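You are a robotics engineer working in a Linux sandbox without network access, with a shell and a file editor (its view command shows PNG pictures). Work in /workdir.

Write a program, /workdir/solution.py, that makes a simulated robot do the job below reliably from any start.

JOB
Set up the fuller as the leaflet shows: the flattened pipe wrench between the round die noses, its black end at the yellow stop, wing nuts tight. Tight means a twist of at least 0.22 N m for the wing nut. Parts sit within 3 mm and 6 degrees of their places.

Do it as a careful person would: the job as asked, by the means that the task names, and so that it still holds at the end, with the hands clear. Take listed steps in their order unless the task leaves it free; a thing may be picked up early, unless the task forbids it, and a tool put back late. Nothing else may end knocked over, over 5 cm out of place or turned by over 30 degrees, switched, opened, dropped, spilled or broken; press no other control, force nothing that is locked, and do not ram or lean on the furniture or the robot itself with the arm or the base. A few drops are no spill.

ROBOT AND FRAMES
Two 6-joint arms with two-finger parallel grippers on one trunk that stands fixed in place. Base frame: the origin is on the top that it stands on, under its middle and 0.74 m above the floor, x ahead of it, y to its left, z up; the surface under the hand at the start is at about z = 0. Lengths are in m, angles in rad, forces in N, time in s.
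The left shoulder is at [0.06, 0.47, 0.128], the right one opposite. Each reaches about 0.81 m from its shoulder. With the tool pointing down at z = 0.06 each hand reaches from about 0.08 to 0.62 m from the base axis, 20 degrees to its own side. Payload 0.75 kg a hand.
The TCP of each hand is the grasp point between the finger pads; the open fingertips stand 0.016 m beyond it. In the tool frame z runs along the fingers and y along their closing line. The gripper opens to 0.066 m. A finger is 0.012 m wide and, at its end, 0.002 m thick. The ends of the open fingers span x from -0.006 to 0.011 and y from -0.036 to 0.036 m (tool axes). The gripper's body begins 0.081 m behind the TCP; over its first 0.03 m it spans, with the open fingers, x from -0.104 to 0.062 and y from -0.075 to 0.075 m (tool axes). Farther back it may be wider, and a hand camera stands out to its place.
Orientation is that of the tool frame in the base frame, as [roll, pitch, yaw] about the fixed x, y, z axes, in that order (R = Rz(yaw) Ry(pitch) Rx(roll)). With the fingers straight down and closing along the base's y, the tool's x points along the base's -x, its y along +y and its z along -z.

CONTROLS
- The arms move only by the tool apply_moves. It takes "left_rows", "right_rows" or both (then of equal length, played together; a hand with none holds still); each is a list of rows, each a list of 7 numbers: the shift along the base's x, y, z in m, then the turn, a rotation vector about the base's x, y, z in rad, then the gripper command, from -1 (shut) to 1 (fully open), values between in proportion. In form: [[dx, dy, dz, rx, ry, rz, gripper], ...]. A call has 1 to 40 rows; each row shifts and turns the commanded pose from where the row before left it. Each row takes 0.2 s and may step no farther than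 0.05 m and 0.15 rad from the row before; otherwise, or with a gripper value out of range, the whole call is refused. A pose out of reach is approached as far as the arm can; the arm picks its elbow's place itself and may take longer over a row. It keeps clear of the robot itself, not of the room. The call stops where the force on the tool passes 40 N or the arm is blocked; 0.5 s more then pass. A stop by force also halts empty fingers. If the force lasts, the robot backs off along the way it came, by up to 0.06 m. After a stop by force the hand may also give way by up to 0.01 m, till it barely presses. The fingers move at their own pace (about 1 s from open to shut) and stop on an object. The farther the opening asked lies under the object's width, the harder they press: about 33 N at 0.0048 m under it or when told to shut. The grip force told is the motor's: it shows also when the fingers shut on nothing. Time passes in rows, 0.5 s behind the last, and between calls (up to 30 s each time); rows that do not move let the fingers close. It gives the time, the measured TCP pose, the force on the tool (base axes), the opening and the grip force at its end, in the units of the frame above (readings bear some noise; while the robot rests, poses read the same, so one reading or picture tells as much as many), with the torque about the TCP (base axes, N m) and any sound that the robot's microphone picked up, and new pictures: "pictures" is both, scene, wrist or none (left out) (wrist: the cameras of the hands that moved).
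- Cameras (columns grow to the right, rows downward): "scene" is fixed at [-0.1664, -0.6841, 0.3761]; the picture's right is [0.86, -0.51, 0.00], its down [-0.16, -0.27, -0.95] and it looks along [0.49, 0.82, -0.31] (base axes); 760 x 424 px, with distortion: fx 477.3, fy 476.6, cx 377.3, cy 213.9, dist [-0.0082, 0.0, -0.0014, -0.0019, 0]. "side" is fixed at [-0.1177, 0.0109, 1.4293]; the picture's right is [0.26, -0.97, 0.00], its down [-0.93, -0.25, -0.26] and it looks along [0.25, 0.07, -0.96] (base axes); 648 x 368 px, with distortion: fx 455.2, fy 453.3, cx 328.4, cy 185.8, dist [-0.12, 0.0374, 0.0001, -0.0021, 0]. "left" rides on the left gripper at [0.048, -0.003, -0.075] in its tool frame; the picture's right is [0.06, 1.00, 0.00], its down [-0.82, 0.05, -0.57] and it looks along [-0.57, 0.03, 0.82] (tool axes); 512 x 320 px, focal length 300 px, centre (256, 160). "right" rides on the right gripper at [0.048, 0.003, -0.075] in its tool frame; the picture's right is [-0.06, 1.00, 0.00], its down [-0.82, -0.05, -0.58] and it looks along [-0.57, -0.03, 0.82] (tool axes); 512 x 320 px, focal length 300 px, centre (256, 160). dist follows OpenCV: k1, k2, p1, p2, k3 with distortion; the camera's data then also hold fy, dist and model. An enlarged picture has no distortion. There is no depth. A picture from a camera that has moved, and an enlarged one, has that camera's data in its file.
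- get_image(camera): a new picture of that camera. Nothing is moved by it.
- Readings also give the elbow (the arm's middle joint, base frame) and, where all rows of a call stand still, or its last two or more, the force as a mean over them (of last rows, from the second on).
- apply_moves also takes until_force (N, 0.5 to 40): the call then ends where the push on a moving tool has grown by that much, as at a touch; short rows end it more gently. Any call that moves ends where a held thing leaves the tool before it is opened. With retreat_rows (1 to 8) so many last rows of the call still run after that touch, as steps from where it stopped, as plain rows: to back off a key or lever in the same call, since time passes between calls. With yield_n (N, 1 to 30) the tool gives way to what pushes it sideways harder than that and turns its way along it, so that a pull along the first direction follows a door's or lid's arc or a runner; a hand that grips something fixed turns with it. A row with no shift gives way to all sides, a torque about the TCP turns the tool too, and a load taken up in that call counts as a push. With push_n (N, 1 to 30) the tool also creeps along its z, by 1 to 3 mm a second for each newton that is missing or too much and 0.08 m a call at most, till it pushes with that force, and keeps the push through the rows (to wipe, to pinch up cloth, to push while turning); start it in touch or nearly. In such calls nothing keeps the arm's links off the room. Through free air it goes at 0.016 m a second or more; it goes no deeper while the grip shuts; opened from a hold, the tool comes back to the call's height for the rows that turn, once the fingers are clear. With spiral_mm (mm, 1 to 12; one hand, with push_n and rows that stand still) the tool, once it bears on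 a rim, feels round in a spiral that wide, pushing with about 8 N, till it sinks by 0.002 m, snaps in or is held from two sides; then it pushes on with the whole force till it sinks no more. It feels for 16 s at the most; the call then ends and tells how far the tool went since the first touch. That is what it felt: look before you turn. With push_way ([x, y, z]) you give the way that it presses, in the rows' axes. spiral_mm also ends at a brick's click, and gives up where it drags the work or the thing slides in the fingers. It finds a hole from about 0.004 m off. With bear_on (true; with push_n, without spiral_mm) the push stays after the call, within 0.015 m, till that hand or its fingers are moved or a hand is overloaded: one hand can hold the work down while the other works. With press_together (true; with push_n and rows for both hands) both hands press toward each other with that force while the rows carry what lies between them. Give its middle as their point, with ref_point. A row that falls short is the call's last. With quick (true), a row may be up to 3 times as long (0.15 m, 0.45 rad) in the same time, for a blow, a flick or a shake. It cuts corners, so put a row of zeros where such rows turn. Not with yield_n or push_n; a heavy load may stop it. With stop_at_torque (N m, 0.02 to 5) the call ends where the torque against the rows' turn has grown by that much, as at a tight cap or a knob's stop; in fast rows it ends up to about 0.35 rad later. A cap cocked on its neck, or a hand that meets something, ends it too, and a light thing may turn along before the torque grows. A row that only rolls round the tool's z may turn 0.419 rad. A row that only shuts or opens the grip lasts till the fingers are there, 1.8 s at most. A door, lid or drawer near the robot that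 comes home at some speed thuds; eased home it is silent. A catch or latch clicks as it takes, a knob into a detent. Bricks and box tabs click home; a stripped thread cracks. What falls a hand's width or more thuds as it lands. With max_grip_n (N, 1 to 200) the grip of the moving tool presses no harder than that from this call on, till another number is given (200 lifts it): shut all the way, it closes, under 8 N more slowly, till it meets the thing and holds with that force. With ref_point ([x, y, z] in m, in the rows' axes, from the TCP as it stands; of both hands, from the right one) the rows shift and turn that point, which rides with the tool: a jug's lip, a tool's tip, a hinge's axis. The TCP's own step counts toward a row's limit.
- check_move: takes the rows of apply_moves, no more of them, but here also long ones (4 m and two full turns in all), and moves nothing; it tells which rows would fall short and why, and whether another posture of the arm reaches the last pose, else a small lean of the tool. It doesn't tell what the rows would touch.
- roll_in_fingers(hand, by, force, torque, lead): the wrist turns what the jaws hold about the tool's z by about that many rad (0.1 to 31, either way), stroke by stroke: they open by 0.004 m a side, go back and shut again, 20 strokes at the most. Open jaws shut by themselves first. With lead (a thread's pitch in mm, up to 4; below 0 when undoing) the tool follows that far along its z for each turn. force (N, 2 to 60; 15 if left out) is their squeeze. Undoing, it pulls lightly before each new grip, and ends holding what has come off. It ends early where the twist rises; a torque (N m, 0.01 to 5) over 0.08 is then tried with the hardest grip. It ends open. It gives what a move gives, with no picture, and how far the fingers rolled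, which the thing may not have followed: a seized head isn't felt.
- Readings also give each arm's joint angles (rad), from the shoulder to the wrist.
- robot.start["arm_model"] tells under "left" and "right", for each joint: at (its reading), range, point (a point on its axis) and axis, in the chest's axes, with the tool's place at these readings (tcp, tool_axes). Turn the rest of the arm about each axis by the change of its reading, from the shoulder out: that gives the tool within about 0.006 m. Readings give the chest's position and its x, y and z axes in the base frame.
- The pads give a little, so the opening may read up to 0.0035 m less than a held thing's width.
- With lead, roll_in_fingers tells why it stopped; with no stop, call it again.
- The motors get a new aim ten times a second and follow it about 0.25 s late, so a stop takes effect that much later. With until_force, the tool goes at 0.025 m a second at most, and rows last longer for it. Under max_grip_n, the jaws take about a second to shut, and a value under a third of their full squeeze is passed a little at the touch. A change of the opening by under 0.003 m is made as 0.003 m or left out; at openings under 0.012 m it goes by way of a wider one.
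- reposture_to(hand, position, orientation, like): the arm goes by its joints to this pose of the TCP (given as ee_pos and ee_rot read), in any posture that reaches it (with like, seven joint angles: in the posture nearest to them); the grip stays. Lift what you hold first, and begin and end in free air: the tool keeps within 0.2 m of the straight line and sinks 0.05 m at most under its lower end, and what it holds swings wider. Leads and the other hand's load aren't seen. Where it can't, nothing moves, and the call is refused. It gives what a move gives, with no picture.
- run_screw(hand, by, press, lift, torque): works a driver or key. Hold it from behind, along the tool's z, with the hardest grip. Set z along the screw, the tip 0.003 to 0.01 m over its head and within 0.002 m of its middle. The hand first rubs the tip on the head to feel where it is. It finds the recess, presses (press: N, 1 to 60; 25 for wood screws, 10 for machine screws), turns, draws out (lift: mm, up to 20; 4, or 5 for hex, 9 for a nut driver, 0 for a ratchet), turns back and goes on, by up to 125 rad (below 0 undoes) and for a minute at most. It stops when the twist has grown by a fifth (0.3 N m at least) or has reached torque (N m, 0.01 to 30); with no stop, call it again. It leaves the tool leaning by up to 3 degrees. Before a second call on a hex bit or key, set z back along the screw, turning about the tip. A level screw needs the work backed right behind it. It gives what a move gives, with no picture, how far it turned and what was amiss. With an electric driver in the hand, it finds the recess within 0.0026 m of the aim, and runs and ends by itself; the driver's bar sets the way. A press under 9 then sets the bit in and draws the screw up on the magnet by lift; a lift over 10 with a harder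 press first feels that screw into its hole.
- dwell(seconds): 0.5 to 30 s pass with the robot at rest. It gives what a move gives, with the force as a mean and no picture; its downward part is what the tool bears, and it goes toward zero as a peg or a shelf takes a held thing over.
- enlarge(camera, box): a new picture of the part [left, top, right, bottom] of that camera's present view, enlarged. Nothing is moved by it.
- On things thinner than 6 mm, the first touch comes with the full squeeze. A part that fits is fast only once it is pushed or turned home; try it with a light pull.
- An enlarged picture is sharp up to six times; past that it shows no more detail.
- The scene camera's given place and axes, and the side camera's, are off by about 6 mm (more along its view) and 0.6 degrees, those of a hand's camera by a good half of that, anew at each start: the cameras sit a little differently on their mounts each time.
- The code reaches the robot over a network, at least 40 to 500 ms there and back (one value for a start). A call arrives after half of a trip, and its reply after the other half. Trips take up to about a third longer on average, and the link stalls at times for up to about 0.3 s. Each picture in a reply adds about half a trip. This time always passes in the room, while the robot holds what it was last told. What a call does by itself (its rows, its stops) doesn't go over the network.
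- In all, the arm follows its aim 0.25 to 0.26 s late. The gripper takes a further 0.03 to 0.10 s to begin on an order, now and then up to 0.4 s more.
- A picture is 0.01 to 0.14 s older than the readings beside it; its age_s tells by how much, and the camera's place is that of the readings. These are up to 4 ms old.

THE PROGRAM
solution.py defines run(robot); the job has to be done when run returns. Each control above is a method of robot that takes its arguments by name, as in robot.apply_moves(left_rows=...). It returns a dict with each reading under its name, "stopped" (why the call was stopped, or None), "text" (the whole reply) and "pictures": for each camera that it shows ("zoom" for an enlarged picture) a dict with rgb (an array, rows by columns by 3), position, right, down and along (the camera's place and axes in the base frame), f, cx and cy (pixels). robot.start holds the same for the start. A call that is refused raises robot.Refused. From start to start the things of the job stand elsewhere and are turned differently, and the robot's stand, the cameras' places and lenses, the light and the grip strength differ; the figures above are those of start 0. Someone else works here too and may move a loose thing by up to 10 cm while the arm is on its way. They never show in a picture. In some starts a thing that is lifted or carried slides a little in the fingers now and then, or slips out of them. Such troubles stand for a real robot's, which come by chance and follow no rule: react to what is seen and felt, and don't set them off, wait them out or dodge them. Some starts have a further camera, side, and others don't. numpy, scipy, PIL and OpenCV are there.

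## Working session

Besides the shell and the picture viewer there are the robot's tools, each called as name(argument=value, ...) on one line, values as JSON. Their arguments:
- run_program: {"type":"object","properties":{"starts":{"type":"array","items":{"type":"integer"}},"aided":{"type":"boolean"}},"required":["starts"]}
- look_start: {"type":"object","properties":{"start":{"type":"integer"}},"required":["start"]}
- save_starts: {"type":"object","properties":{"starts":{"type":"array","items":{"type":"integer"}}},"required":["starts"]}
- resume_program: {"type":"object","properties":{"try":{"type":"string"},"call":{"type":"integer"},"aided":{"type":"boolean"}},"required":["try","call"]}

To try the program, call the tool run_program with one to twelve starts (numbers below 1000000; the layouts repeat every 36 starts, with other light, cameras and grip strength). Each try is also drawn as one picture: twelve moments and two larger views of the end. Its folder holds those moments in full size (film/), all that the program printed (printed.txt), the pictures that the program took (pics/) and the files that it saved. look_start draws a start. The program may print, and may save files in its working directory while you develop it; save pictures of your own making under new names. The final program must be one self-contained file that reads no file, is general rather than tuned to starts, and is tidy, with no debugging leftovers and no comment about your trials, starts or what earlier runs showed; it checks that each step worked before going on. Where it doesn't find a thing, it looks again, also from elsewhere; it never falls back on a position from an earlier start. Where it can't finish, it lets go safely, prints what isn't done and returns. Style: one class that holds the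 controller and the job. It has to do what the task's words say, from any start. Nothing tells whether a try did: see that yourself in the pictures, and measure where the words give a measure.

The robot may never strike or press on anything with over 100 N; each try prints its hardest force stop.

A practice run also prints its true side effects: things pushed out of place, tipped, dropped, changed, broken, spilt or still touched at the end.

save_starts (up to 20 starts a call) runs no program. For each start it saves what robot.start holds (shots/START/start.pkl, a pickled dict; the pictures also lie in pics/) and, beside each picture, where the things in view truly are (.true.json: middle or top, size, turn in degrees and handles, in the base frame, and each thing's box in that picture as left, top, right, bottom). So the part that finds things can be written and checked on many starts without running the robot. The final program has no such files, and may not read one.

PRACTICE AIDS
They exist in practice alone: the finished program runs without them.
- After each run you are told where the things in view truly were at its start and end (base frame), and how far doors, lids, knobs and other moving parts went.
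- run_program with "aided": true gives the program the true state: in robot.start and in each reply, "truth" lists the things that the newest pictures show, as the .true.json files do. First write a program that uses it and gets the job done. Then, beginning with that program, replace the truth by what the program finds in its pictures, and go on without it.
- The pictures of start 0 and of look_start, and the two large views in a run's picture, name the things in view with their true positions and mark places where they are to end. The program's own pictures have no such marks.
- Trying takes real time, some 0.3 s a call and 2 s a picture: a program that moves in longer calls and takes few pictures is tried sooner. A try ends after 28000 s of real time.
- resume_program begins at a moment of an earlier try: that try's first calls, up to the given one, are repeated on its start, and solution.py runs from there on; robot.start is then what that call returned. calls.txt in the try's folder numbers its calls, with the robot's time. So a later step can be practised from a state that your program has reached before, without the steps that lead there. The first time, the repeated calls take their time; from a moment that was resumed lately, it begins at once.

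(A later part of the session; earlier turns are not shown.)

```bash
cd /workdir && cat src/h_move.py src/i_plan.py src/z_run.py
```

```text
    # ------------------------------------------------------------ moving

    def note(self, reply):
        self.now = reply
        for hand in self.hands:
            joints = backward(hand.arm, self.reading(hand))
            self.forget(hand, length((joints - hand.joints) * (1, 1, 1, 1, 1, 0.3)) / 0.3)
            hand.joints = joints

    def width(self, hand):
        return self.now[hand.name + "_width"]

    def aim(self, hand):
        """The joint angles that the arm is being told to hold."""
        return hand.joints + sag(hand.joints) + hand.slack

    def send(self, hand, rows, **options):
        self.note(self.robot.apply_moves(**{hand.name + "_rows": rows}, **options))
        if self.now["stopped"]:
            self.trace("stopped", self.now["stopped"])  # dev
        return not self.now["stopped"]

    def glide(self, hand, stations, pace=0.035, touching=False, **options):
        """Move through joint stations, leading each joint by its friction. Tells whether the move ran to its end."""
        aims, lean = [self.aim(hand)], np.clip(hand.slack, -STICTION, STICTION)
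        stations = in_steps(hand.arm, [hand.joints] + list(stations), pace, min(4 * pace, 0.12))
        for last, joints in zip(stations, stations[1:]):
            lean = np.clip(lean + 6 * (joints - last), -STICTION, STICTION)
            aims.append(joints + sag(joints) + lean)
        rows = rows_through(hand.arm, in_steps(hand.arm, aims, 0.047, 0.14), hand.opening)
        finished = all(self.send(hand, rows[first:first + 40], **options) for first in range(0, len(rows), 40))
        self.glide_log(hand, stations, aims, touching)  # dev
        hand.slack = aims[-1] - hand.joints - sag(hand.joints) if finished else np.zeros(6)
        if not touching:
            hand.slack = np.clip(hand.slack, -STICTION, STICTION)
        return finished

    def line(self, hand, target, pace=0.012, **options):
        """Move the tool straight to a pose, or as near to it as the arm reaches."""
        start = self.tool(hand)
        step = gap(start, target)
        shares = np.linspace(0, 1, int(max(length(step[:3]) / pace, length(step[3:]) / 0.1)) + 2)[1:]
        return self.glide(hand, [self.nearest_joints(hand, nudged(start, share * step)) for share in shares], 1.2 * pace, **options)

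    def nearest_joints(self, hand, frame, reach=0.604):
        """The joint angles for a pose, or for one close to it that is within the arm's reach and limits."""
        joints = self.joints_for(hand, frame)
        wrist = carry(forward(hand.arm, joints)[0], hand.arm.wrist)
        if length(wrist - hand.arm.points[1]) > reach:
            joints = self.joints_for(hand, drawn_in(hand.arm, frame, reach - 0.003))
        return np.clip(joints, *hand.arm.limits.T)

    def trim(self, hand, target, tolerance=1 * MM, point=PAD):
        """Move to a pose and correct by the readings until a point of the tool is within the tolerance."""
        for attempt in range(4):
            miss = gap(self.tool(hand) @ pose(point), target @ pose(point))
            if length(miss * (1, 1, 0.5, 0.06, 0.06, 0.06)) < tolerance:
                break
            if not self.line(hand, target):
                raise Setback("the hand met something")

    def set_opening(self, hand, opening):
        hand.opening = opening
        self.send(hand, rows_through(hand.arm, [hand.joints] * 2, opening))

    def picture(self, hand):
        self.send(hand, rows_through(hand.arm, [hand.joints] * 2, hand.opening), pictures="wrist")
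        return self.now["pictures"][hand.name]

    def look(self, hand):
        return self.view(hand, self.picture(hand), hand.joints, self.width(hand))

    # ------------------------------------------------------------ keeping clear

    def obstacles(self, *but):
        """Points on all that stands about, each with the number of times that a gap to it counts."""
        return np.vstack([np.insert(carry(thing.frame, thing.model.skin), 3, thing.leeway, axis=1) for thing in self.known(*but)])

    def lifted(self, hand, joints, height, reach):
        """The posture that has the hand and its load above a height, with the wrist within a reach of the shoulder."""
        frame = self.tool(hand, joints)
        bottom = min(carry(frame, PAD)[2], lowest(hand.held.model, frame @ hand.grasp) if hand.held else np.inf)
        return self.nearest_joints(hand, raised(frame, max(height - bottom, 0)), reach)

    def routes(self, hand, end):
        """Ways through joint space to a posture, best first."""
        obstacles, start = self.obstacles(), hand.joints
        load = hand.held and (hand.held.model, hand.grasp)
        far = length(self.tool(hand, end)[:2, 3] - self.tool(hand)[:2, 3]) > 0.06
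        options = []
        for height, reach in itertools.product((0.085, 0.125, 0.16, 0.21, 0.29) if far else (0, 0.085, 0.125, 0.16), (0.6, 0.52, 0.42)):
            corners = [self.lifted(hand, joints, height, limit) for joints, limit in ((start, 0.6), (start, reach), (end, reach), (end, 0.6))]
            stations = in_steps(hand.arm, [start] + corners + [end], 0.03, 0.35)
            frames = [self.tool(hand, joints) for joints in stations]
            spans = np.array([length(gap(*pair) * (1, 1, 1, 0.08, 0.08, 0.08)) for pair in zip(frames, frames[1:])])
            wanted = np.minimum(0.03, 0.004 + 0.4 * np.minimum(spans.cumsum(), spans.sum() - spans.cumsum()))
            lack = sum(max(least - clearance(frame, self.width(hand), obstacles, load), 0) for least, frame in zip(wanted, frames[1:-1]))
            if lack == 0:
                yield corners + [end]
            else:
                options.append((spans.sum() + 40 * lack, corners + [end]))
        self.trace("tight route", min(cost for cost, _ in options) if options else None)  # dev
        yield from (corners for _, corners in sorted(options, key=lambda option: option[0])[:3])

    def allowed(self, hand, stations):
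        """Whether the robot's own controller would follow these joint stations."""
        rows = rows_through(hand.arm, in_steps(hand.arm, [self.aim(hand)] + [joints + sag(joints) for joints in stations], 0.12, 0.6), hand.opening)
        reply = self.robot.check_move(**{hand.name + "_rows": rows[:40]})["text"]
        if "every row is in reach" not in reply:  # dev
            self.trace("refused", reply[:300])  # dev
        return "every row is in reach" in reply

    def travel(self, hand, end):
        """Go to a posture through free air."""
        for corners in itertools.islice(self.routes(hand, end), 6):
            if self.allowed(hand, corners):
                stations = [hand.joints]
                for corner in corners:
                    stations += [corner, corner] if length(corner - stations[-1]) > 0.01 else []
                if not self.glide(hand, stations[1:-1] + [end]):
                    raise Setback("the way was blocked")
                return
        raise Setback("no way there")

    def make_room(self, hand):
        for other in self.hands:
            if other is not hand and other.side * self.tool(other)[1, 3] < 0.43:
                self.park(other)

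    def park(self, hand):
        joints = self.joints_for(hand, pose((0.25, 0.5 * hand.side, 0.24), DOWN))
        self.travel(hand, np.r_[joints[:5], np.clip(hand.joints[5], -1.5, 1.5)])

    # ------------------------------------------------------------ choosing hands, grasps and places to pass things on

    def strain(self, hand, frame):
        """How awkward a pose is for an arm; endless where it is out of reach."""
        if length(carry(frame, hand.arm.wrist) - hand.arm.points[1]) > 0.63:
            return np.inf
        joints = self.joints_for(hand, frame)
        spare = np.minimum(joints - hand.arm.limits[:, 0], hand.arm.limits[:, 1] - joints)
        inward = length(backed(frame, 0.05)[:3, 3] - hand.arm.points[1] * (1, 1, 0.27))
        if (spare < (0.012, 0.05, 0.05, 0.05, 0.05, 0.05)).any() or joints[2] < 0.42 or inward < 0.155:
            return np.inf
        near_limits = (np.maximum(1 - spare / (0.05, 0.3, 0.25, 0.4, 0.3, 0.4), 0) ** 2).sum() + (max(0.205 - inward, 0) / 0.015) ** 2
        return (max(0.9 - joints[2], 0) / 0.35) ** 2 + near_limits + 0.02 * joints[5] ** 2

    def hold(self, hand, kind, grasp, frame, rise, obstacles, leans=(0,)):
        """The best way for a hand to have a grasp on a part at a pose: its cost, the pose among the alike ones, the opening.
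        A hand that leans sideways tips the part into its grasp as the fingers close."""
        options = []
        for alike, lean in itertools.product(kind.alike, leans):
            grip = grasp.frame @ pose(PAD) @ spun(X * lean * DEG) @ pose(-PAD)
            tool = raised(frame @ alike @ grip, abs(np.sin(lean * DEG)) * grasp.width / 2)
            tilt = np.arccos(np.clip(-tool[2, 2], -1, 1))
            if tilt < 82 * DEG:
                cost = 0.5 * (tilt / (30 * DEG)) ** 2 + abs(lean) / 4 + self.strain(hand, tool) / 2
                options.append((cost + (self.strain(hand, raised(tool, rise)) / 2 if cost < np.inf else 0), frame @ alike, tool, lean))
        best, wary = Record(cost=np.inf), 3 * self.mishaps[hand.name, grasp.width, kind.paint]
        for cost, place, tool, lean in sorted(options, key=lambda option: option[0]):
            for extra in (0.03, 0.018, 0.01):
                least = cost + wary + 15 * (0.03 - extra)
                if least < best.cost:
                    opening = min(grasp.width + extra, OPEN)
                    room = clearance(tool, opening, obstacles)
                    total = least + (max(0.012 - room, 0) / 0.006) ** 2
                    if room > 2.5 * MM and total < best.cost:
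                        best = Record(cost=total, frame=place, grip=inverse(place) @ tool, opening=opening, lean=lean)
        return best

    def holds(self, kind, frame, rise, obstacles, pairs, leans=(0,)):
        """For each pair of hand and grasp that can have a part at a pose, how it does so."""
        found = ((hand, grasp, self.hold(hand, kind, grasp, frame, rise, obstacles, leans)) for hand, grasp in pairs)
        return [(hand, grasp, hold) for hand, grasp, hold in found if hold.cost < np.inf]

    def legs(self, kind, starts, spot, obstacles):
        """The ways to bring a part from one of the starting holds to a spot on the table, best first."""
        found = [Record(hand=hand, grasp=grasp, start=start, end=self.hold(hand, kind, grasp, spot, 0.025, obstacles), goal=None)
                 for hand, grasp, start in starts]
        for leg in found:
            leg.cost = leg.start.cost + leg.end.cost + leg.grasp.cost
        return sorted((leg for leg in found if leg.cost < np.inf), key=lambda leg: leg.cost)

    def free_spots(self, kind, lying, hands, obstacles):
        """Poses on the bare table for a part in this stance, the handiest for the hands first."""
        wrench = self.kinds["wrench"]
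        nearest = cKDTree(np.vstack([obstacles[obstacles[:, 2] < 0.2, :2], carry(self.base.frame @ wrench.goals[0], wrench.model.skin)[:, :2]]))
        spots = []
        for yaw in np.arange(0, 2 * np.pi / (kind.turns if lying[2, 2] > 0.9 else 1) - 1e-6, 30 * DEG):
            frame = spun(Z * yaw) @ lying
            places = np.array(list(itertools.product(np.arange(0.08, 0.46, 0.025), np.arange(-0.4, 0.41, 0.025))))
            points = carry(frame, kind.model.skin[::len(kind.model.skin) // 40 + 1])[:, :2]
            room = nearest.query(places[:, None] + points)[0].min(axis=1)
            costs = (np.maximum(0.06 - room, 0) / 0.025) ** 2
            for hand, comfortable in hands:
                ahead, inward = ((places - hand.arm.points[1, :2]) * (1, -hand.side)).T
                radius, behind = np.hypot(ahead, inward), inward * np.cos(WAIST_LIMIT) - ahead * np.sin(WAIST_LIMIT)
                costs += ((np.maximum([radius - comfortable, 0.3 - radius, behind + 0.53 - comfortable], 0) / 0.03) ** 2).sum(axis=0)
            spots += [(cost, nudged(frame, place)) for cost, place, free in zip(costs, places, room) if free > 0.022]
        chosen = []
        for _, frame in sorted(spots, key=lambda spot: spot[0]):
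            if all(length(gap(frame, other) * (1, 1, 1, 0.1, 0.1, 0.1)) > 0.03 for other in chosen):
                chosen.append(frame)
                yield frame

    def plan(self, part, goal, direct):
        """The legs, best first, that take a part to its goal (if direct), or to a spot on the table from which it gets there."""
        kind, obstacles = part.kind, self.obstacles(part)
        pairs = [(hand, grasp) for hand in self.hands for grasp in kind.grasps]
        starts = self.holds(kind, part.frame, 0.025, obstacles, pairs)
        if kind.turns < 3 and min((start.cost for _, _, start in starts), default=np.inf) > 4:
            starts += self.holds(kind, part.frame, 0.025, obstacles, pairs, (12, -12, 22, -22))
        ends = self.holds(kind, self.base.frame @ goal, kind.entry + 0.012, obstacles, pairs)
        legs = [Record(hand=hand, grasp=grasp, start=start, end=end, cost=start.cost + 2 * end.cost + grasp.cost, goal=goal)
                for hand, grasp, start in starts for other, same, end in ends if direct and other is hand and same is grasp]
        for lying in kind.stances:
            if legs and (lying is not kind.stances[0] or lying[2, 2] < 0.9):
                break
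            for giver, taker in itertools.product(self.hands, repeat=2):
                firsts = [start for start in starts if start[0] is giver]
                lasts = [(hand, grasp, Record(**{**vars(end), "cost": 2 * end.cost})) for hand, grasp, end in ends if hand is taker]
                if firsts and lasts:
                    spots = self.free_spots(kind, lying, [(giver, 0.54), (taker, 0.51)], obstacles)
                    legs += self.relays(kind, firsts, lasts, spots, obstacles, min((leg.cost for leg in legs), default=np.inf))
        return legs

    def relays(self, kind, firsts, lasts, spots, obstacles, best):
        """Legs from one of the first holds to a spot, from which one of the last holds goes on. Stops where none would beat the best."""
        least, legs = RELAY_COST + sum(min(hold.cost for _, _, hold in holds) for holds in (firsts, lasts)), []
        for index, spot in enumerate(itertools.islice(spots, 60)):
            if best < least + 0.15 * index:
                break
            onward = self.legs(kind, lasts, spot, obstacles)
            for leg in self.legs(kind, firsts, spot, obstacles)[:3] if onward else ():
                leg.cost += onward[0].cost + RELAY_COST
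                legs.append(leg)
                best = min(best, leg.cost)
        return legs

    def possible(self, leg):
        """Whether the robot's own controller lets the hand get to both ends of a leg."""
        hand = leg.hand
        self.make_room(hand)
        for hold in (leg.start, leg.end):
            tool = hold.frame @ hold.grip
            joints = self.joints_for(hand, tool)
            above = self.nearest_joints(hand, backed(raised(tool, 0.03), 0.05))
            if not self.allowed(hand, [self.lifted(hand, hand.joints, 0.2, 0.55), self.lifted(hand, joints, 0.2, 0.55), above, joints]):
                return False
        return True


def run(robot):
    Fitter(robot).work()
```

```bash
cd /workdir && cat src/g_find.py src/b_models.py dev/hooks.py dev/build.py dev/tr.sh dev/sheet.py
```

```text
    # ------------------------------------------------------------ finding things

    def known(self, *but):
        return [thing for thing in self.things if thing.frame is not None and not any(thing is one for one in but)]

    def others(self, *but):
        """Model and pose of everything that is known to stand about."""
        return [(thing.model, thing.frame) for thing in self.known(*but)]

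    def rate(self, view, model, frame, others, floor=0.0, reaches=(5, 3, 2, 2)):
        """A model fitted near a pose, standing on a floor, and how convincing that is."""
        prior = spread_of([8 * MM] * 2, 2 * MM, [1 * DEG] * 2, 8 * DEG)
        found = fit(view, model, frame, raised(frame, floor - lowest(model, frame)), prior, reaches, others)
        painted, found.shown = coverage(view, model, found.frame, others)
        found.score = found.support * np.sqrt(painted)
        found.painted = painted  # dev
        return found

    def sight(self, part, view, reach, least):
        """Fit a part anew near where it is believed to be. Tells whether it is there."""
        others = self.others(part)
        starts = [part.frame] + [frame for _, frame in slide(view, part.model, part.frame, reach, others, 2)]
        fits = [self.rate(view, part.model, start, others, part.floor, (reach / 3, reach / 4, 5, 3, 2, 2)) for start in starts]
        found = max(fits, key=lambda one: one.score)
        self.snap(view, "sight %s p%.2f" % (part.name, found.painted), part.model, found.frame, others, found.score, gap(part.frame, found.frame))  # dev
        if found.score > least:
            part.frame = found.frame
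        return found.score > least

    def spot(self, kind, views, others, stances, wanted=1):
        """Poses at which things of a kind show in the views, best first, each with its score."""
        leads, finds, tried = [], [], []
        for view in views:
            for middle, area in patches(view, kind.paint, others):
                place = on_level(view, middle[None], kind.key[2])[0]
                distance = length(place - view.frame[:3, 3])
                share = area * (distance / view.focal) ** 2 / kind.area
                if 0.15 < share < 2.2 and distance < 0.7 and -0.17 < place[0] < 0.6 and abs(place[1]) < 0.65:
                    leads.append((min(share, 0.9) / distance, view, middle, place, np.sqrt(area)))
        for _, view, middle, place, size in sorted(leads, key=lambda lead: -lead[0]):
            if sum(length(place - other) < 0.025 for other in tried) >= 3 or len(tried) >= 12 * wanted:
                continue
            if any(score > CONVINCING and length(place[:2] - carry(frame, kind.key)[:2]) < 0.02 + np.sqrt(kind.area) / 2 for score, frame in finds):
                continue
            tried.append(place)
            guesses = []
            for lying in stances:
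                period = 2 * np.pi / (kind.turns if lying[2, 2] > 0.9 else min(kind.turns, 2) if kind.turns > 2 else 1)
                for yaw in np.arange(0, period - 1e-6, 15 * DEG):
                    frame = spun(Z * yaw) @ lying
                    key = carry(frame, kind.key)
                    frame = nudged(frame, on_level(view, middle[None], key[2])[0] - key)
                    guesses += slide(view, kind.model, frame, max(10, 0.55 * size), others)
            guesses.sort(key=lambda guess: -guess[0])
            fits = [self.rate(view, kind.model, fit(view, kind.model, frame, frame, spread_of([0.02] * 2, 2 * MM, [1 * DEG] * 2, 15 * DEG),
                                                    (12, 8, 5) if size > 25 else (5,), others).frame, others) for _, frame in guesses[:4]]
            if fits:
                finds.append(self.confirm(kind.model, max(fits, key=lambda found: found.score * found.shown ** 0.25).frame, views, others))
        finds.sort(key=lambda find: -find[0])
        return [find for index, find in enumerate(finds)
                if all(length(carry(find[1], kind.key) - carry(better[1], kind.key)) > 0.02 for better in finds[:index])]

    def confirm(self, model, frame, views, others):
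        """The score of a pose over all views that show it, and that pose as the best of them sees it."""
        fits = []
        for view in views:
            distance = length(frame[:3, 3] - view.frame[:3, 3])
            if distance < 0.7 and coverage(view, model, frame, others)[1] > 0.35:
                found = self.rate(view, model, frame, others)
                fits.append((found.shown ** 2 * (0.4 / max(distance, 0.2)) ** 2, found))
        if not fits:
            return 0.0, frame
        score = sum(weight * found.score for weight, found in fits) / (sum(weight for weight, _ in fits) + 0.15)
        return score, max(fits, key=lambda one: one[0] * one[1].score ** 2)[1].frame

    def find_base(self, views):
        """Find the base in the views and calibrate both arms on it."""
        kind = kind_of(self.base.model, BLUE)
        finds = [(score, frame, view) for view in views for score, frame in self.spot(kind, [view], [], kind.stances)[:1]]
        for _, frame, first in sorted(finds, key=lambda find: -find[0])[:3]:
            self.base.frame = heading(raised(frame, -frame[2, 3]))
            self.errors[:] = 0
            for reach in (45, 0):
                self.doubt, anchored = np.diag(ALL_ERRORS ** 2), set()
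                for view in sorted(views, key=lambda view: view is not first):
                    self.forget(view.hand, 9)
                    view.frame = self.tool(view.hand, view.joints) @ view.hand.mount
                    if coverage(view, self.base.model, self.base.frame)[1] > 0.25 and self.anchor(view, reach=reach):
                        anchored.add(view.hand.name)
            for view in views:
                self.forget(view.hand, 9)
                view.frame = self.tool(view.hand, view.joints) @ view.hand.mount
            if len(anchored) == 2:
                return True
        self.base.frame = None
        return False

    def find_parts(self, views, any_stance):
        """Look in the views for whatever is not known to be anywhere."""
        if self.leaflet.frame is None:
            self.leaflet.frame = find_leaflet(views)
        if self.rack.frame is None:
            full = kind_of(rack_shape([(self.kinds[name].model, slot) for name, slot in RACK_SLOTS.items()]), WOOD)
            for score, frame in self.spot(full, views, self.others(), full.stances)[:1]:
                self.trace("rack", score)  # dev
                if score > FAINT:
                    self.rack.frame = frame
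                    for part in self.parts:
                        if part.name in RACK_SLOTS:
                            part.frame, part.floor = frame @ RACK_SLOTS[part.name], RACK_SLOTS[part.name][2, 3]
        for name in ("guide", "wrench", "stock rest", "wing nut", "sleeve", "short die", "long die"):
            kind, missing = self.kinds[name], [part for part in self.parts if part.name == name and part.frame is None]
            if missing and (name not in RACK_SLOTS or self.rack.frame is not None):
                finds = self.spot(kind, views, self.others(), kind.stances if any_stance else kind.stances[:1], len(missing))
                self.trace(name, [(round(float(score), 2), (frame[:3, 3] * 1e3).round().tolist(), round(float(frame[2, 2]), 1)) for score, frame in finds[:3]])  # dev
                for part, (score, frame) in zip(missing, finds):
                    if score > FAINT:
                        part.frame, part.floor = frame, 0.0

    def outlook(self, hand, place, roll):
        """The posture that has the tool over a place, with the camera looking down and out at this roll of the wrist."""
        joints = self.joints_for(hand, pose(place, DOWN))
        joints[5] = roll
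        return self.nearest_joints(hand, self.tool(hand, joints) @ spun(Y * 8 * DEG))

    def look_round(self, hand, place):
        """Views all round from over a place. The first of them also calibrate the hand's camera."""
        shots = []
        self.make_room(hand)
        for roll in np.arange(-150, 151, 60) * DEG * (1 if hand.joints[5] < 0 else -1):
            if shots:
                self.glide(hand, [self.outlook(hand, place, roll)], 0.04)
            else:
                self.travel(hand, self.outlook(hand, place, roll))
            shots.append((self.picture(hand), hand.joints))
        if hand.table is None:
            pictures = [picture for picture, _ in shots]
            hand.mount, hand.table = fit_mount(pictures, hand.mount, OPEN), table_colour(pictures)
        return [self.view(hand, picture, joints, OPEN) for picture, joints in shots]

    def survey(self, wanted, any_stance):
        """Look over the bench with both hands, from one place after another, until the wanted parts are found."""
        for x, y, z in OUTLOOKS:
            views = []
            for hand in self.hands:
                with suppress(Setback):
                    views += self.look_round(hand, (x, y * hand.side, z))
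            if self.base.frame is not None or self.find_base(views):
                self.find_parts(views, any_stance)
                if all(part.frame is not None for part in wanted):
                    return True
            any_stance = True
        return False

    def vantages(self, place, distance):
        """Hands and postures that have a place in view from a distance: the easiest first, and each from another side."""
        obstacles, options, eyes = self.obstacles(), [], []
        for hand, yaw, tilt in itertools.product(self.hands, np.arange(0, 360, 30), (0, 20, -20, 40)):
            axes = turn(Z * yaw * DEG) @ DOWN @ turn(Y * tilt * DEG)
            frame = pose(place - axes @ carry(hand.mount, distance * (Z - 0.15 * Y)), axes)
            options.append((self.strain(hand, frame) + ((tilt - 10) / 20) ** 2, hand, frame))
        for cost, hand, frame in sorted(options, key=lambda option: option[0]):
            eye = (frame @ hand.mount)[:3, 3]
            if cost < np.inf and all(length(eye - other) > distance / 3 for other in eyes) and clearance(frame, OPEN, obstacles) > 0.03:
                eyes.append(eye)
                yield hand, self.joints_for(hand, frame)

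    def search(self, part):
        """Look for a lost part round where it was last, from several sides, and then all over the bench."""
        views = []
        for hand, joints in itertools.islice(self.vantages(part.last[:3, 3] * (1, 1, 0), 0.3), 4) if part.last is not None else ():
            with suppress(Setback):
                self.make_room(hand)
                self.travel(hand, joints)
                views.append(self.look(hand))
                part.frame = part.last
                if not self.sight(part, views[-1], 10, CONVINCING):
                    part.frame = None
                if part.frame is None and len(views) > 1:
                    self.find_parts(views, True)
                if part.frame is not None:
                    return
        if not self.survey([part], True):
            raise Setback("it is nowhere to be seen")


# ---------------------------------------------------------------- the things, in mm, upright on z = 0

BLUE, YELLOW, GREEN, RED, BRASS, BLACK, STEEL, WOOD, PAPER = range(9)
BOTH = (1, -1)
STUD_Y, FRONT_POCKET_X = 75, -100
LEAFLET_PROFILE, LEAFLET_HALF_WIDTH = [(-96, 0), (37, 265), (96, 0)], 210


def base_shape():
    solids = [block((-34.4, 59.4), (-124.7, 124.7), (0, 12), BLUE), block((-127.2, -34.4), (-35, 35), (0, 12), BLUE),
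              block((46.5, 55.3), (-21.7, 21.7), (12, 60.7), YELLOW)]
    solids += collar(0, (7.6, 22.6), (15.7, 30.7), (12, 24.2), BLUE)
    solids += collar(FRONT_POCKET_X, (12.6, 16.6), (18.7, 22.7), (12, 24.2), BLUE)
    for side in BOTH:
        solids += [post(0, side * STUD_Y, [(6, 12), (6, 77.2)], STEEL, 16), post(0, side * STUD_Y, [(4.7, 77.2), (4.7, 92.3)], STEEL, 16)]
        solids += [post(x, side * 110, [(6.3, 12), (6.3, 16.2)], STEEL, 6) for x in (-20, 44.8)]
    return shape(solids, spacing=4)


def rack_shape(round_dies=()):
    """The rack with its two flat dies, and with those round ones that are given with their poses."""
    solids = [block((-54.7, 54.7), (-75, 75), (0, 16.8), WOOD)]
    solids += [solid(carry(frame, model.solids[0].points) / MM, BLACK) for model, frame in round_dies]
    solids += [block((-12, 12), (75 * side, 97 * side), (0, 3), BLACK) for side in BOTH]
    solids += [block((28, 42), (18, 62), (16.8, 68), STEEL), block((-42, -28), (-62, -18), (16.8, 38), STEEL)]
    return shape(solids, spacing=4)


def die_shape(height, nose_up):
    profile = [(7, 0), (-7, 0)] + [(7 * np.cos(a), height - 7 + 7 * np.sin(a)) for a in np.linspace(0, np.pi, 11)]
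    return shape([solid([(x, 22 * side, z if nose_up else height - z) for x, z in profile for side in BOTH], BLACK)])


def rest_shape():
    solids = [block((-12, 12), (-16, 16), (0, 14), GREEN), block((-6.8, 6.8), (-7.8, 7.8), (14, 26.3), GREEN),
              block((-7, 7), (-21, 21), (26.3, 34), GREEN)]
    ear = [(13.5, 34), (21, 34), (21, 46), (17, 46), (13.5, 41)]
    return shape(solids + [solid([(x, side * y, z) for x in (7, -7) for y, z in ear], GREEN) for side in BOTH])


def wrench_shape():
    """The black end points to -x and the loop to +y."""
    def stretch(sections, paint):
        return solid([(x, side * half, z) for x, half, zs in sections for side in BOTH for z in zs], paint)
    solids = [stretch([(-108.5, 15, (0, 4.5)), (-29, 15, (0, 4.5))], BLACK), stretch([(-29, 15, (0, 4.5)), (17, 11.7, (0, 14))], BLACK),
              block((17, 59), (-12, 12), (0, 14), RED), block((59, 100), (-13, 13), (0, 16), RED),
              block((100, 109), (-13, 13), (0, 16), STEEL), block((66, 74), (13, 35), (0, 16), RED),
              block((88, 96), (13, 35), (0, 16), RED), block((74, 88), (30, 35), (0, 16), RED)]
    return shape(solids, spacing=3)


def sleeve_shape():
    return shape([post(0, 0, [(11, 0), (11, 54)], STEEL)], [(0, 0, 54, 6.6, 1), (0, 0, 0, 6.6, -1)])


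def guide_shape():
    solids = collar(0, (7.6, 22.6), (17, 90), (0, 12), BLUE) + collar(0, (7.6, 22.6), (12.8, 27.8), (12, 26), BLUE)
    return shape(solids, [(0, side * STUD_Y, z, 6.6, facing) for side in BOTH for z, facing in ((12, 1), (0, -1))], spacing=3)


def nut_shape():
    wing = [(7.3, 1.8), (16, 5.9), (22, 14), (21.9, 20), (19, 24), (14, 24), (7.5, 12.3)]
    wings = [solid([(side * x, y, z) for x, z in wing for y in (2.2, -2.2)], BRASS) for side in BOTH]
    return shape([post(0, 0, [(10.2, 0), (10.2, 11.7)], BRASS)] + wings, [(0, 0, 11.7, 5.5, 1), (0, 0, 0, 5.5, -1)], spacing=1.5)


def leaflet_shape():
    return shape([solid([(x, side * LEAFLET_HALF_WIDTH, z) for x, z in LEAFLET_PROFILE for side in BOTH], PAPER)], spacing=9)


def robot_shape():
    """The feet of both arms, and the mast that leans back between them."""
    solids = [post(50, 470 * side, [(105, 0), (105, 22), (70, 80)], BLACK, 12) for side in BOTH]
    solids += [block((-150, 0), (415 * side, 525 * side), (0, 75), BLACK) for side in BOTH]
    mast = [(x + u, v, z) for x, z in ((0, 50), (-190, 500)) for u, v in circle(28, 8)]
    return shape(solids + [post(0, 0, [(50, 0), (50, 35), (38, 80)], BLACK, 12), solid(mast, BLACK)], spacing=9)


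# A finger in the tool frame, on the +y side of a shut gripper: its tapering body and the knuckle above it.
FINGER = [np.array([(8.6, 0, 16), (8.6, 2, 16), (-1.2, 0, 16), (-1.2, 2, 16),
                    (21.5, 6.3, -48), (21.5, 29.8, -48), (-24.6, 6.3, -48), (-24.6, 29.8, -48)]) * MM,
          np.array(list(itertools.product((4, 27.3), (5.5, 36), (-47, -56)))) * MM]
# The three straight edges that make its outline in the hand camera's picture.
FINGER_LINES = np.array([[(8.64, 1.9, 16), (17.9, 21.9, -30)], [(-1.19, -0.09, 16), (8.64, -0.09, 16)],
                         [(-17.97, 4.6, -30), (-1.19, -0.09, 16)]]) * MM

# The gripper's body, its camera and the wrist, in the tool frame.
HAND = [block((-104, 62), (-75, 75), (-125, -81), BLACK), block((25, 62), (-24, 24), (-81, -66), BLACK),
        block((-24, 24), (-58, 58), (-81, -56), BLACK), block((-55, 55), (-50, 50), (-255, -125), BLACK)]
FINGER_SOLIDS = [solid(points / MM, BLACK) for points in FINGER]
PAD = np.array([3.7, 0, 12]) * MM


# ---- development hooks
import pickle, traceback, time, os
np.set_printoptions(linewidth=200, suppress=True, precision=1)
class Recorder:
    def __init__(self, robot):
        self.r, self.start, self.Refused, self.n = robot, robot.start, robot.Refused, 0
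        self.log = [("start", {}, self.bare(robot.start))]
    def bare(self, reply):
        return {k: ({c: {a: b for a, b in p.items() if a != "rgb"} for c, p in v.items()} if k == "pictures" else v) for k, v in reply.items()}
    def __getattr__(self, name):
        def call(**kw):
            self.n += 1
            if self.n > globals().get("MAX_CALLS", 800) or self.log[-1][2].get("t", 0) - self.start["t"] > globals().get("MAX_TIME", 1700):
                print("DEV LIMIT"); raise KeyboardInterrupt
            reply = getattr(self.r, name)(**kw)
            self.log.append((name, kw, self.bare(reply)))
            return reply
        return call
def _trace(self, *words):
    with open("trace.txt", "a") as f:
        print("%d %.0fs" % (getattr(self.robot, "n", 0), self.now["t"]), *(("%.2f" % w) if isinstance(w, (float, np.floating)) else w for w in words), file=f)
def _snap(self, view, label, model, frame, others, score, step):
    self.trace("  " + label, float(score), step * 1e3)
    im = np.clip(255 * (np.clip(view.rgb, 0, 9) * np.array([.72, .6, .44])) ** 0.7, 0, 255).astype(np.uint8)[:, :, ::-1].copy()
    for u in outline(view, model, frame, others).pixels:
        cv2.circle(im, (int(u[0] * 16), int(u[1] * 16)), 8, (255, 0, 255), -1, cv2.LINE_AA, 4)
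    cv2.putText(im, "%d %s %.2f" % (self.robot.n, label, score), (4, 312), 0, 0.55, (0, 255, 255), 1)
    cv2.imwrite("s%04d_%s.jpg" % (self.robot.n, label.replace(" ", "_")), im, [1, 88])
def _checkpoint(self, label):
    self.trace("CHECKPOINT", label)
    pickle.dump({k: v for k, v in vars(self).items() if k not in ("robot", "views", "now")}, open("c%04d.pkl" % self.robot.n, "wb"))
GL = []
Fitter.glide_log = lambda self, hand, stations, aims, touching: GL.append((hand.name, stations[0], stations[-2], stations[-1], hand.slack.copy(), aims[0], aims[-1], hand.joints, touching, hand.held and hand.held.name, len(aims)))
Fitter.trace, Fitter.snap, Fitter.checkpoint = _trace, _snap, _checkpoint
def resumed(rec):
    F = Fitter.__new__(Fitter); vars(F).update(pickle.load(open(RESUME, "rb"))); F.robot, F.now = rec, rec.start
    return F
def run(robot):
    rec = Recorder(robot); F = resumed(rec) if "RESUME" in globals() else Fitter(rec); t0 = time.process_time()
    try:
        EXPERIMENT(F) if "EXPERIMENT" in globals() else F.work()
    except KeyboardInterrupt:
        pass
    except Exception:
        F.trace(traceback.format_exc()); print("CRASH", traceback.format_exc()[-300:])
    F.trace("END cpu", time.process_time() - t0)
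    pickle.dump(GL, open("glides.pkl", "wb"))
    pickle.dump(rec.log, open("log.pkl", "wb"))
import glob,sys,re
src=''.join(open(f).read() for f in sorted(glob.glob('/workdir/src/*.py')))
if 'final' in sys.argv:
    src=''.join(l for l in src.splitlines(True) if not l.rstrip().endswith('# dev'))
else:
    src+=open('/workdir/dev/hooks.py').read()
    for extra in sys.argv[1:]: src+='\n'+open(extra).read()
compile(src,'solution.py','exec'); open('/workdir/solution.py','w').write(src); print(len(src.splitlines()),'lines')
#!/bin/bash
# tr.sh RUN [from-pattern] [exclude] [width] : compact trace
sed -n "/${2:-.}/,\$p" /workdir/runs/$1/trace.txt | grep -v "${3:-base True\|CHECKP\|base False 0.00}" | sed 's/\[ */[/g; s/  */ /g; s/\. / /g; s/\.\]/]/g' | cut -c1-${4:-170}
import sys,glob,cv2,numpy as np,os
# usage: sheet.py rundir pattern-or-call-range ...  -> /tmp/s.jpg
fs=[]; cols=3; sc=1
for a in sys.argv[1:]:
    if a.startswith('c='): cols=int(a[2:])
    elif a.startswith('s='): sc=float(a[2:])
    elif os.path.isdir('/workdir/runs/'+a): d='/workdir/runs/'+a
    elif a.replace('-','').isdigit():
        lo,hi=(a.split('-')*2)[:2]; fs+=[f for f in sorted(glob.glob(d+'/s*.jpg')) if int(lo)<=int(os.path.basename(f)[1:5])<=int(hi)]
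    else: fs+=sorted(glob.glob(d+'/'+a))
ims=[cv2.resize(cv2.imread(f),(int(512*sc),int(320*sc)),interpolation=cv2.INTER_CUBIC if sc>1 else cv2.INTER_AREA) for f in fs]
while len(ims)%cols: ims.append(ims[0]*0)
cv2.imwrite('/tmp/s.jpg',np.vstack([np.hstack(ims[r:r+cols]) for r in range(0,len(ims),cols)]),[1,90]); print(len(fs))
```

```bash
cd /workdir && cat src/a_geometry.py src/d_arm.py
```

```text
import itertools
from collections import Counter
from contextlib import suppress
from types import SimpleNamespace as Record

import cv2
import numpy as np
from scipy.spatial import ConvexHull, cKDTree
from scipy.spatial.transform import Rotation

MM = 0.001
DEG = np.pi / 180
X, Y, Z = np.eye(3)


# ---------------------------------------------------------------- poses (4 x 4 matrices)

def turn(vector):
    return cv2.Rodrigues(np.asarray(vector, float))[0]


def turn_vector(matrix):
    return Rotation.from_matrix(matrix).as_rotvec()


def pose(place=(0, 0, 0), axes=None):
    result = np.eye(4)
    result[:3, 3] = place
    if axes is not None:
        result[:3, :3] = axes
    return result


def spun(vector):
    return pose(axes=turn(vector))


def inverse(frame):
    return pose(-frame[:3, :3].T @ frame[:3, 3], frame[:3, :3].T)


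def carry(frame, points):
    return np.asarray(points) @ frame[:3, :3].T + frame[:3, 3]


def nudged(frame, step):
    """The frame shifted by step[:3] and turned about its own origin by step[3:]."""
    step = np.r_[step, np.zeros(6 - len(step))]
    return pose(frame[:3, 3] + step[:3], turn(step[3:]) @ frame[:3, :3])


def gap(start, end):
    """The step that nudges start onto end."""
    return np.r_[end[:3, 3] - start[:3, 3], turn_vector(end[:3, :3] @ start[:3, :3].T)]


def raised(frame, height):
    return nudged(frame, Z * height)


def backed(frame, distance):
    return frame @ pose(-Z * distance)


def heading(frame):
    """The frame stood upright, with its x keeping its compass direction."""
    return pose(frame[:3, 3], turn(Z * np.arctan2(frame[1, 0], frame[0, 0])))


def skew(vector):
    return np.cross(np.eye(3), vector)


def length(vector):
    return float(np.linalg.norm(vector))


def unit(vectors):
    return vectors / (np.linalg.norm(vectors, axis=-1, keepdims=True) + 1e-12)


# ---------------------------------------------------------------- shapes built of convex solids

def solid(points_mm, paint):
    points = np.asarray(points_mm, float) * MM
    hull = ConvexHull(points)
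    _, first, face_of = np.unique(hull.equations.round(6) + 0.0, axis=0, return_index=True, return_inverse=True)
    return Record(points=points, hull=hull, planes=hull.equations[first], face_of=face_of.ravel(), paint=paint)


def block(xs, ys, zs, paint):
    return solid(list(itertools.product(xs, ys, zs)), paint)


def circle(radius, sides=32):
    angles = np.arange(sides) * 2 * np.pi / sides
    return radius * np.c_[np.cos(angles), np.sin(angles)]


def post(x, y, rings, paint, sides=32):
    """An upright round solid through rings of (radius, height)."""
    return solid([(x + u, y + v, z) for radius, z in rings for u, v in circle(radius, sides)], paint)


def collar(x, inner, outer, zs, paint):
    """Four walls round a rectangular opening; inner and outer are half sizes."""
    walls = [block((x + s * inner[0], x + s * outer[0]), (-outer[1], outer[1]), zs, paint) for s in (1, -1)]
    return walls + [block((x - inner[0], x + inner[0]), (s * inner[1], s * outer[1]), zs, paint) for s in (1, -1)]


def depth_in(piece, points):
    return -(points @ piece.planes[:, :3].T + piece.planes[:, 3]).max(axis=1)


def covered(solids, points):
    return np.any([depth_in(piece, points) > 0 for piece in solids] + [np.zeros(len(points), bool)], axis=0)


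def edge_samples(piece, others, spacing):
    """Rows of point, direction and the two face normals, along those edges of a solid that show."""
    rows = []
    for facet, corners in enumerate(piece.hull.simplices):
        for corner, neighbour in enumerate(piece.hull.neighbors[facet]):
            one, two = piece.face_of[facet], piece.face_of[neighbour]
            if one < two:
                a, b = piece.points[np.delete(corners, corner)]
                count = int(length(b - a) / spacing + 0.4321) or 1
                for share in (np.arange(count) + 0.5) / count:
                    rows.append(np.r_[a + share * (b - a), unit(b - a), piece.planes[one, :3], piece.planes[two, :3]])
    rows = np.array(rows)
    points, normals, hair = rows[:, :3], (rows[:, 6:9], rows[:, 9:]), 0.03 * MM
    alike = [other for other in others if other.paint == piece.paint]
    shows = np.zeros(len(rows), bool)
    for normal, other in (normals, normals[::-1]):
        outward = unit(other - normal * (other * normal).sum(axis=1, keepdims=True))
        bare = ~covered(others, points + hair * (normal - 3 * outward))
        flush = covered(alike, points + hair * (3 * outward - normal)) & ~covered(others, points + hair * (3 * outward + normal))
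        shows |= bare & ~flush
    return rows[shows]


def face_samples(piece, others, spacing):
    """Rows of point and normal, spread evenly over the bare faces of a solid."""
    corners = piece.points[piece.hull.simplices]
    areas = np.linalg.norm(np.cross(corners[:, 1] - corners[:, 0], corners[:, 2] - corners[:, 0]), axis=1) / 2
    count = int(areas.sum() / spacing ** 2) + 4
    facets = np.searchsorted(np.cumsum(areas), (np.arange(count) + 0.5) / count * areas.sum())
    u, v = np.sqrt(np.arange(1, count + 1) * 0.7548777 % 1), np.arange(1, count + 1) * 0.5698403 % 1
    points = np.einsum("nk,nkd->nd", np.c_[1 - u, u * (1 - v), u * v], corners[facets])
    normals = piece.hull.equations[facets, :3]
    return np.c_[points, normals][~covered(others, points + 0.03 * MM * normals)]


def shape(solids, bores=(), spacing=2.0):
    """A thing's model. Bores are the mouths of round holes: (x, y, z, radius, 1 if facing up or else -1)."""
    spacing *= MM
    edges, faces = [], []
    for piece in solids:
        others = [other for other in solids if other is not piece]
        edges.append(np.insert(edge_samples(piece, others, spacing), 12, piece.paint, axis=1))
        faces.append(np.insert(face_samples(piece, others, 1.5 * spacing), 6, piece.paint, axis=1))
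    faces, ring = np.vstack(faces), np.c_[circle(1, 24), np.zeros(24)]
    for x, y, z, radius, facing in bores:
        centre = np.array([x, y, z]) * MM
        edges.append(np.c_[centre + radius * MM * ring, np.cross(Z, ring), np.tile(facing * Z, (24, 1)), -ring, np.full(24, solids[0].paint)])
        faces = faces[np.linalg.norm(faces[:, :3] - centre, axis=1) > radius * MM]
    edges = np.vstack(edges)
    corners = np.vstack([piece.points for piece in solids])
    skin = np.vstack([edges[:, :3], faces[:, :3]])
    skin = skin[np.unique((skin / (1.5 * spacing)).round(), axis=0, return_index=True)[1]]
    return Record(solids=solids, edges=edges, smooth=(edges[:, 6:9] * edges[:, 9:12]).sum(axis=1) > 0.9, faces=faces, skin=skin,
                  corners=corners[ConvexHull(corners).vertices], middle=faces[:, :3].mean(axis=0), spacing=spacing)


def lowest(model, frame):
    return carry(frame, model.corners)[:, 2].min()


def distance_to(solids, points):
    """About how far each point is from the nearest of the solids; below zero inside."""
    return -np.max([depth_in(piece, points) for piece in solids], axis=0)


def hidden(solids, points, eye):
    """Which points have one of the solids between them and the eye."""
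    result = np.zeros(len(points), bool)
    for piece in solids:
        near = points @ piece.planes[:, :3].T + piece.planes[:, 3] + 0.05 * MM
        far = piece.planes[:, :3] @ eye + piece.planes[:, 3] + 0.05 * MM
        share = near / np.where(near == far, 1e-12, near - far)
        enter = np.where(near > 0, np.where(far > 0, 2, share), 0).max(axis=1)
        leave = np.where((near <= 0) & (far > 0), share, 1).min(axis=1)
        result |= enter < leave
    return result


# ---------------------------------------------------------------- an arm's geometry

JOINTS = [0, 1, 3, 4, 5, 6]
OPEN = 0.066
# Beyond these angles the controller holds that the arm would meet the robot's body, or the arm is too straight to steer.
WAIST_LIMIT, ELBOW_LIMITS = 1.338, (0.3, 2.82)
DOWN = np.diag([-1.0, 1.0, -1.0])


def angle_about(axis, start, end):
    return np.arctan2(axis @ skew(start) @ end, start @ end - (axis @ start) * (axis @ end))


def forward(arm, joints):
    """The tool's pose, and for each joint its axis and a point on it."""
    moved, axes, points = np.eye(4), [], []
    for axis, point, angle in zip(arm.axes, arm.points, joints):
        axes.append(moved[:3, :3] @ axis)
        points.append(carry(moved, point))
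        rotation = turn(axis * angle)
        moved = moved @ pose(point - rotation @ point, rotation)
    return moved @ arm.tool, np.array(axes), np.array(points)


def arm_of(model, chest):
    """The arm with all its joints at zero."""
    u, _, v = np.linalg.svd(np.transpose(model["tool_axes"]))
    arm = Record(axes=unit(np.array(model["axis"])[JOINTS]), points=np.array(model["point"])[JOINTS] + chest,
                 tool=pose(np.add(model["tcp"], chest), u @ v))
    tool, axes, points = forward(arm, -np.array(model["at"])[JOINTS])
    limits = np.array(model["range"])[JOINTS] + (0.1, -0.1)
    limits[0], limits[2] = (-WAIST_LIMIT, WAIST_LIMIT), ELBOW_LIMITS
    return Record(axes=axes, points=points, tool=tool, limits=limits, wrist=carry(inverse(tool), points[4]))


def backward(arm, tool):
    """The joint angles, elbow up, that bring the tool to a pose; out of reach the elbow comes out straight."""
    axes, (_, shoulder, elbow, _, wrist, _) = arm.axes, arm.points
    reach = carry(tool, arm.wrist) - shoulder
    waist = angle_about(axes[0], wrist - shoulder, reach)
    upper, lower = elbow - shoulder, wrist - elbow
    cosine = (reach @ reach - upper @ upper - lower @ lower) / (2 * length(upper) * length(lower))
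    bend = np.arccos(np.clip(cosine, -1, 1)) - angle_about(axes[2], upper, lower)
    lift = angle_about(axes[1], upper + turn(axes[2] * bend) @ lower, turn(-axes[0] * waist) @ reach)
    rest = turn(-axes[2] * bend) @ turn(-axes[1] * lift) @ turn(-axes[0] * waist) @ tool[:3, :3] @ arm.tool[:3, :3].T
    pointing = rest @ axes[5]
    twist = angle_about(axes[3], skew(axes[4]) @ axes[5], pointing)
    pitch = angle_about(axes[4], axes[5], turn(-axes[3] * twist) @ pointing)
    roll = angle_about(axes[5], axes[4], turn(-axes[4] * pitch) @ turn(-axes[3] * twist) @ rest @ axes[4])
    return np.array([waist, lift, bend, twist, pitch, roll])


def twists(axes, points, at):
    """The step of a frame at a point for a turn about each of the axes."""
    return np.r_[np.cross(axes, at - points).T, axes.T]


def sag(joints):
    """How far the joints' aims lie from where gravity lets them come to rest."""
    radius = 0.306 * np.sin(joints[1] + 0.197) + 0.3 * np.sin(joints[1] + joints[2])
    return np.array([0, -0.045 * radius, -0.007, 0, -0.003, 0])


def drawn_in(arm, frame, reach):
    """The frame, shifted level toward the shoulder until the wrist is within this distance of it."""
    offset = carry(frame, arm.wrist) - arm.points[1]
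    excess = length(offset[:2]) - np.sqrt(max(reach ** 2 - offset[2] ** 2, 0.04))
    return nudged(frame, -unit(offset[:2]) * max(excess, 0))


def in_steps(arm, corners, shift, angle):
    """Joint angles along straight lines through the corners, no farther apart than this shift and angle of the tool."""
    result = [corners[0]]
    for start, end in zip(corners, corners[1:]):
        frames = [forward(arm, joints)[0] for joints in np.linspace(start, end, 5)]
        steps = np.array([gap(*pair) for pair in zip(frames, frames[1:])])
        count = 4 * max(np.linalg.norm(steps[:, :3], axis=1).max() / shift, np.linalg.norm(steps[:, 3:], axis=1).max() / angle)
        result += list(np.linspace(start, end, int(count) + 2)[1:])
    return result


def rows_through(arm, stations, opening):
    frames = [forward(arm, joints)[0] for joints in stations]
    return [[*gap(*pair).tolist(), float(np.clip(2 * opening / OPEN - 1, -1, 1))] for pair in zip(frames, frames[1:])]


def clearance(frame, opening, obstacles, load=None):
    """How clear of the table and the obstacles the hand is at a pose, with a load (model, pose in the tool frame)."""
    local = carry(inverse(frame), obstacles[:, :3])
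    near = (abs(local) < (0.17, 0.14, 0.3)).all(axis=1) & (local[:, 2] < (0.17 if load else 0.05))
    local, leeway = local[near], obstacles[near, 3]
    mirrored = np.c_[local[:, 0], abs(local[:, 1]) - opening / 2, local[:, 2]]
    gaps = np.minimum(distance_to(HAND, local), distance_to(FINGER_SOLIDS, mirrored))
    corners = [piece.points for piece in HAND] + [finger_points(FINGER[0], side, opening) for side in BOTH]
    if load:
        gaps = np.minimum(gaps, distance_to(load[0].solids, carry(inverse(load[1]), local)))
        corners.append(carry(load[1], load[0].corners))
    return min((gaps * leeway).min(initial=1), 3 * carry(frame, np.vstack(corners))[:, 2].min())
```

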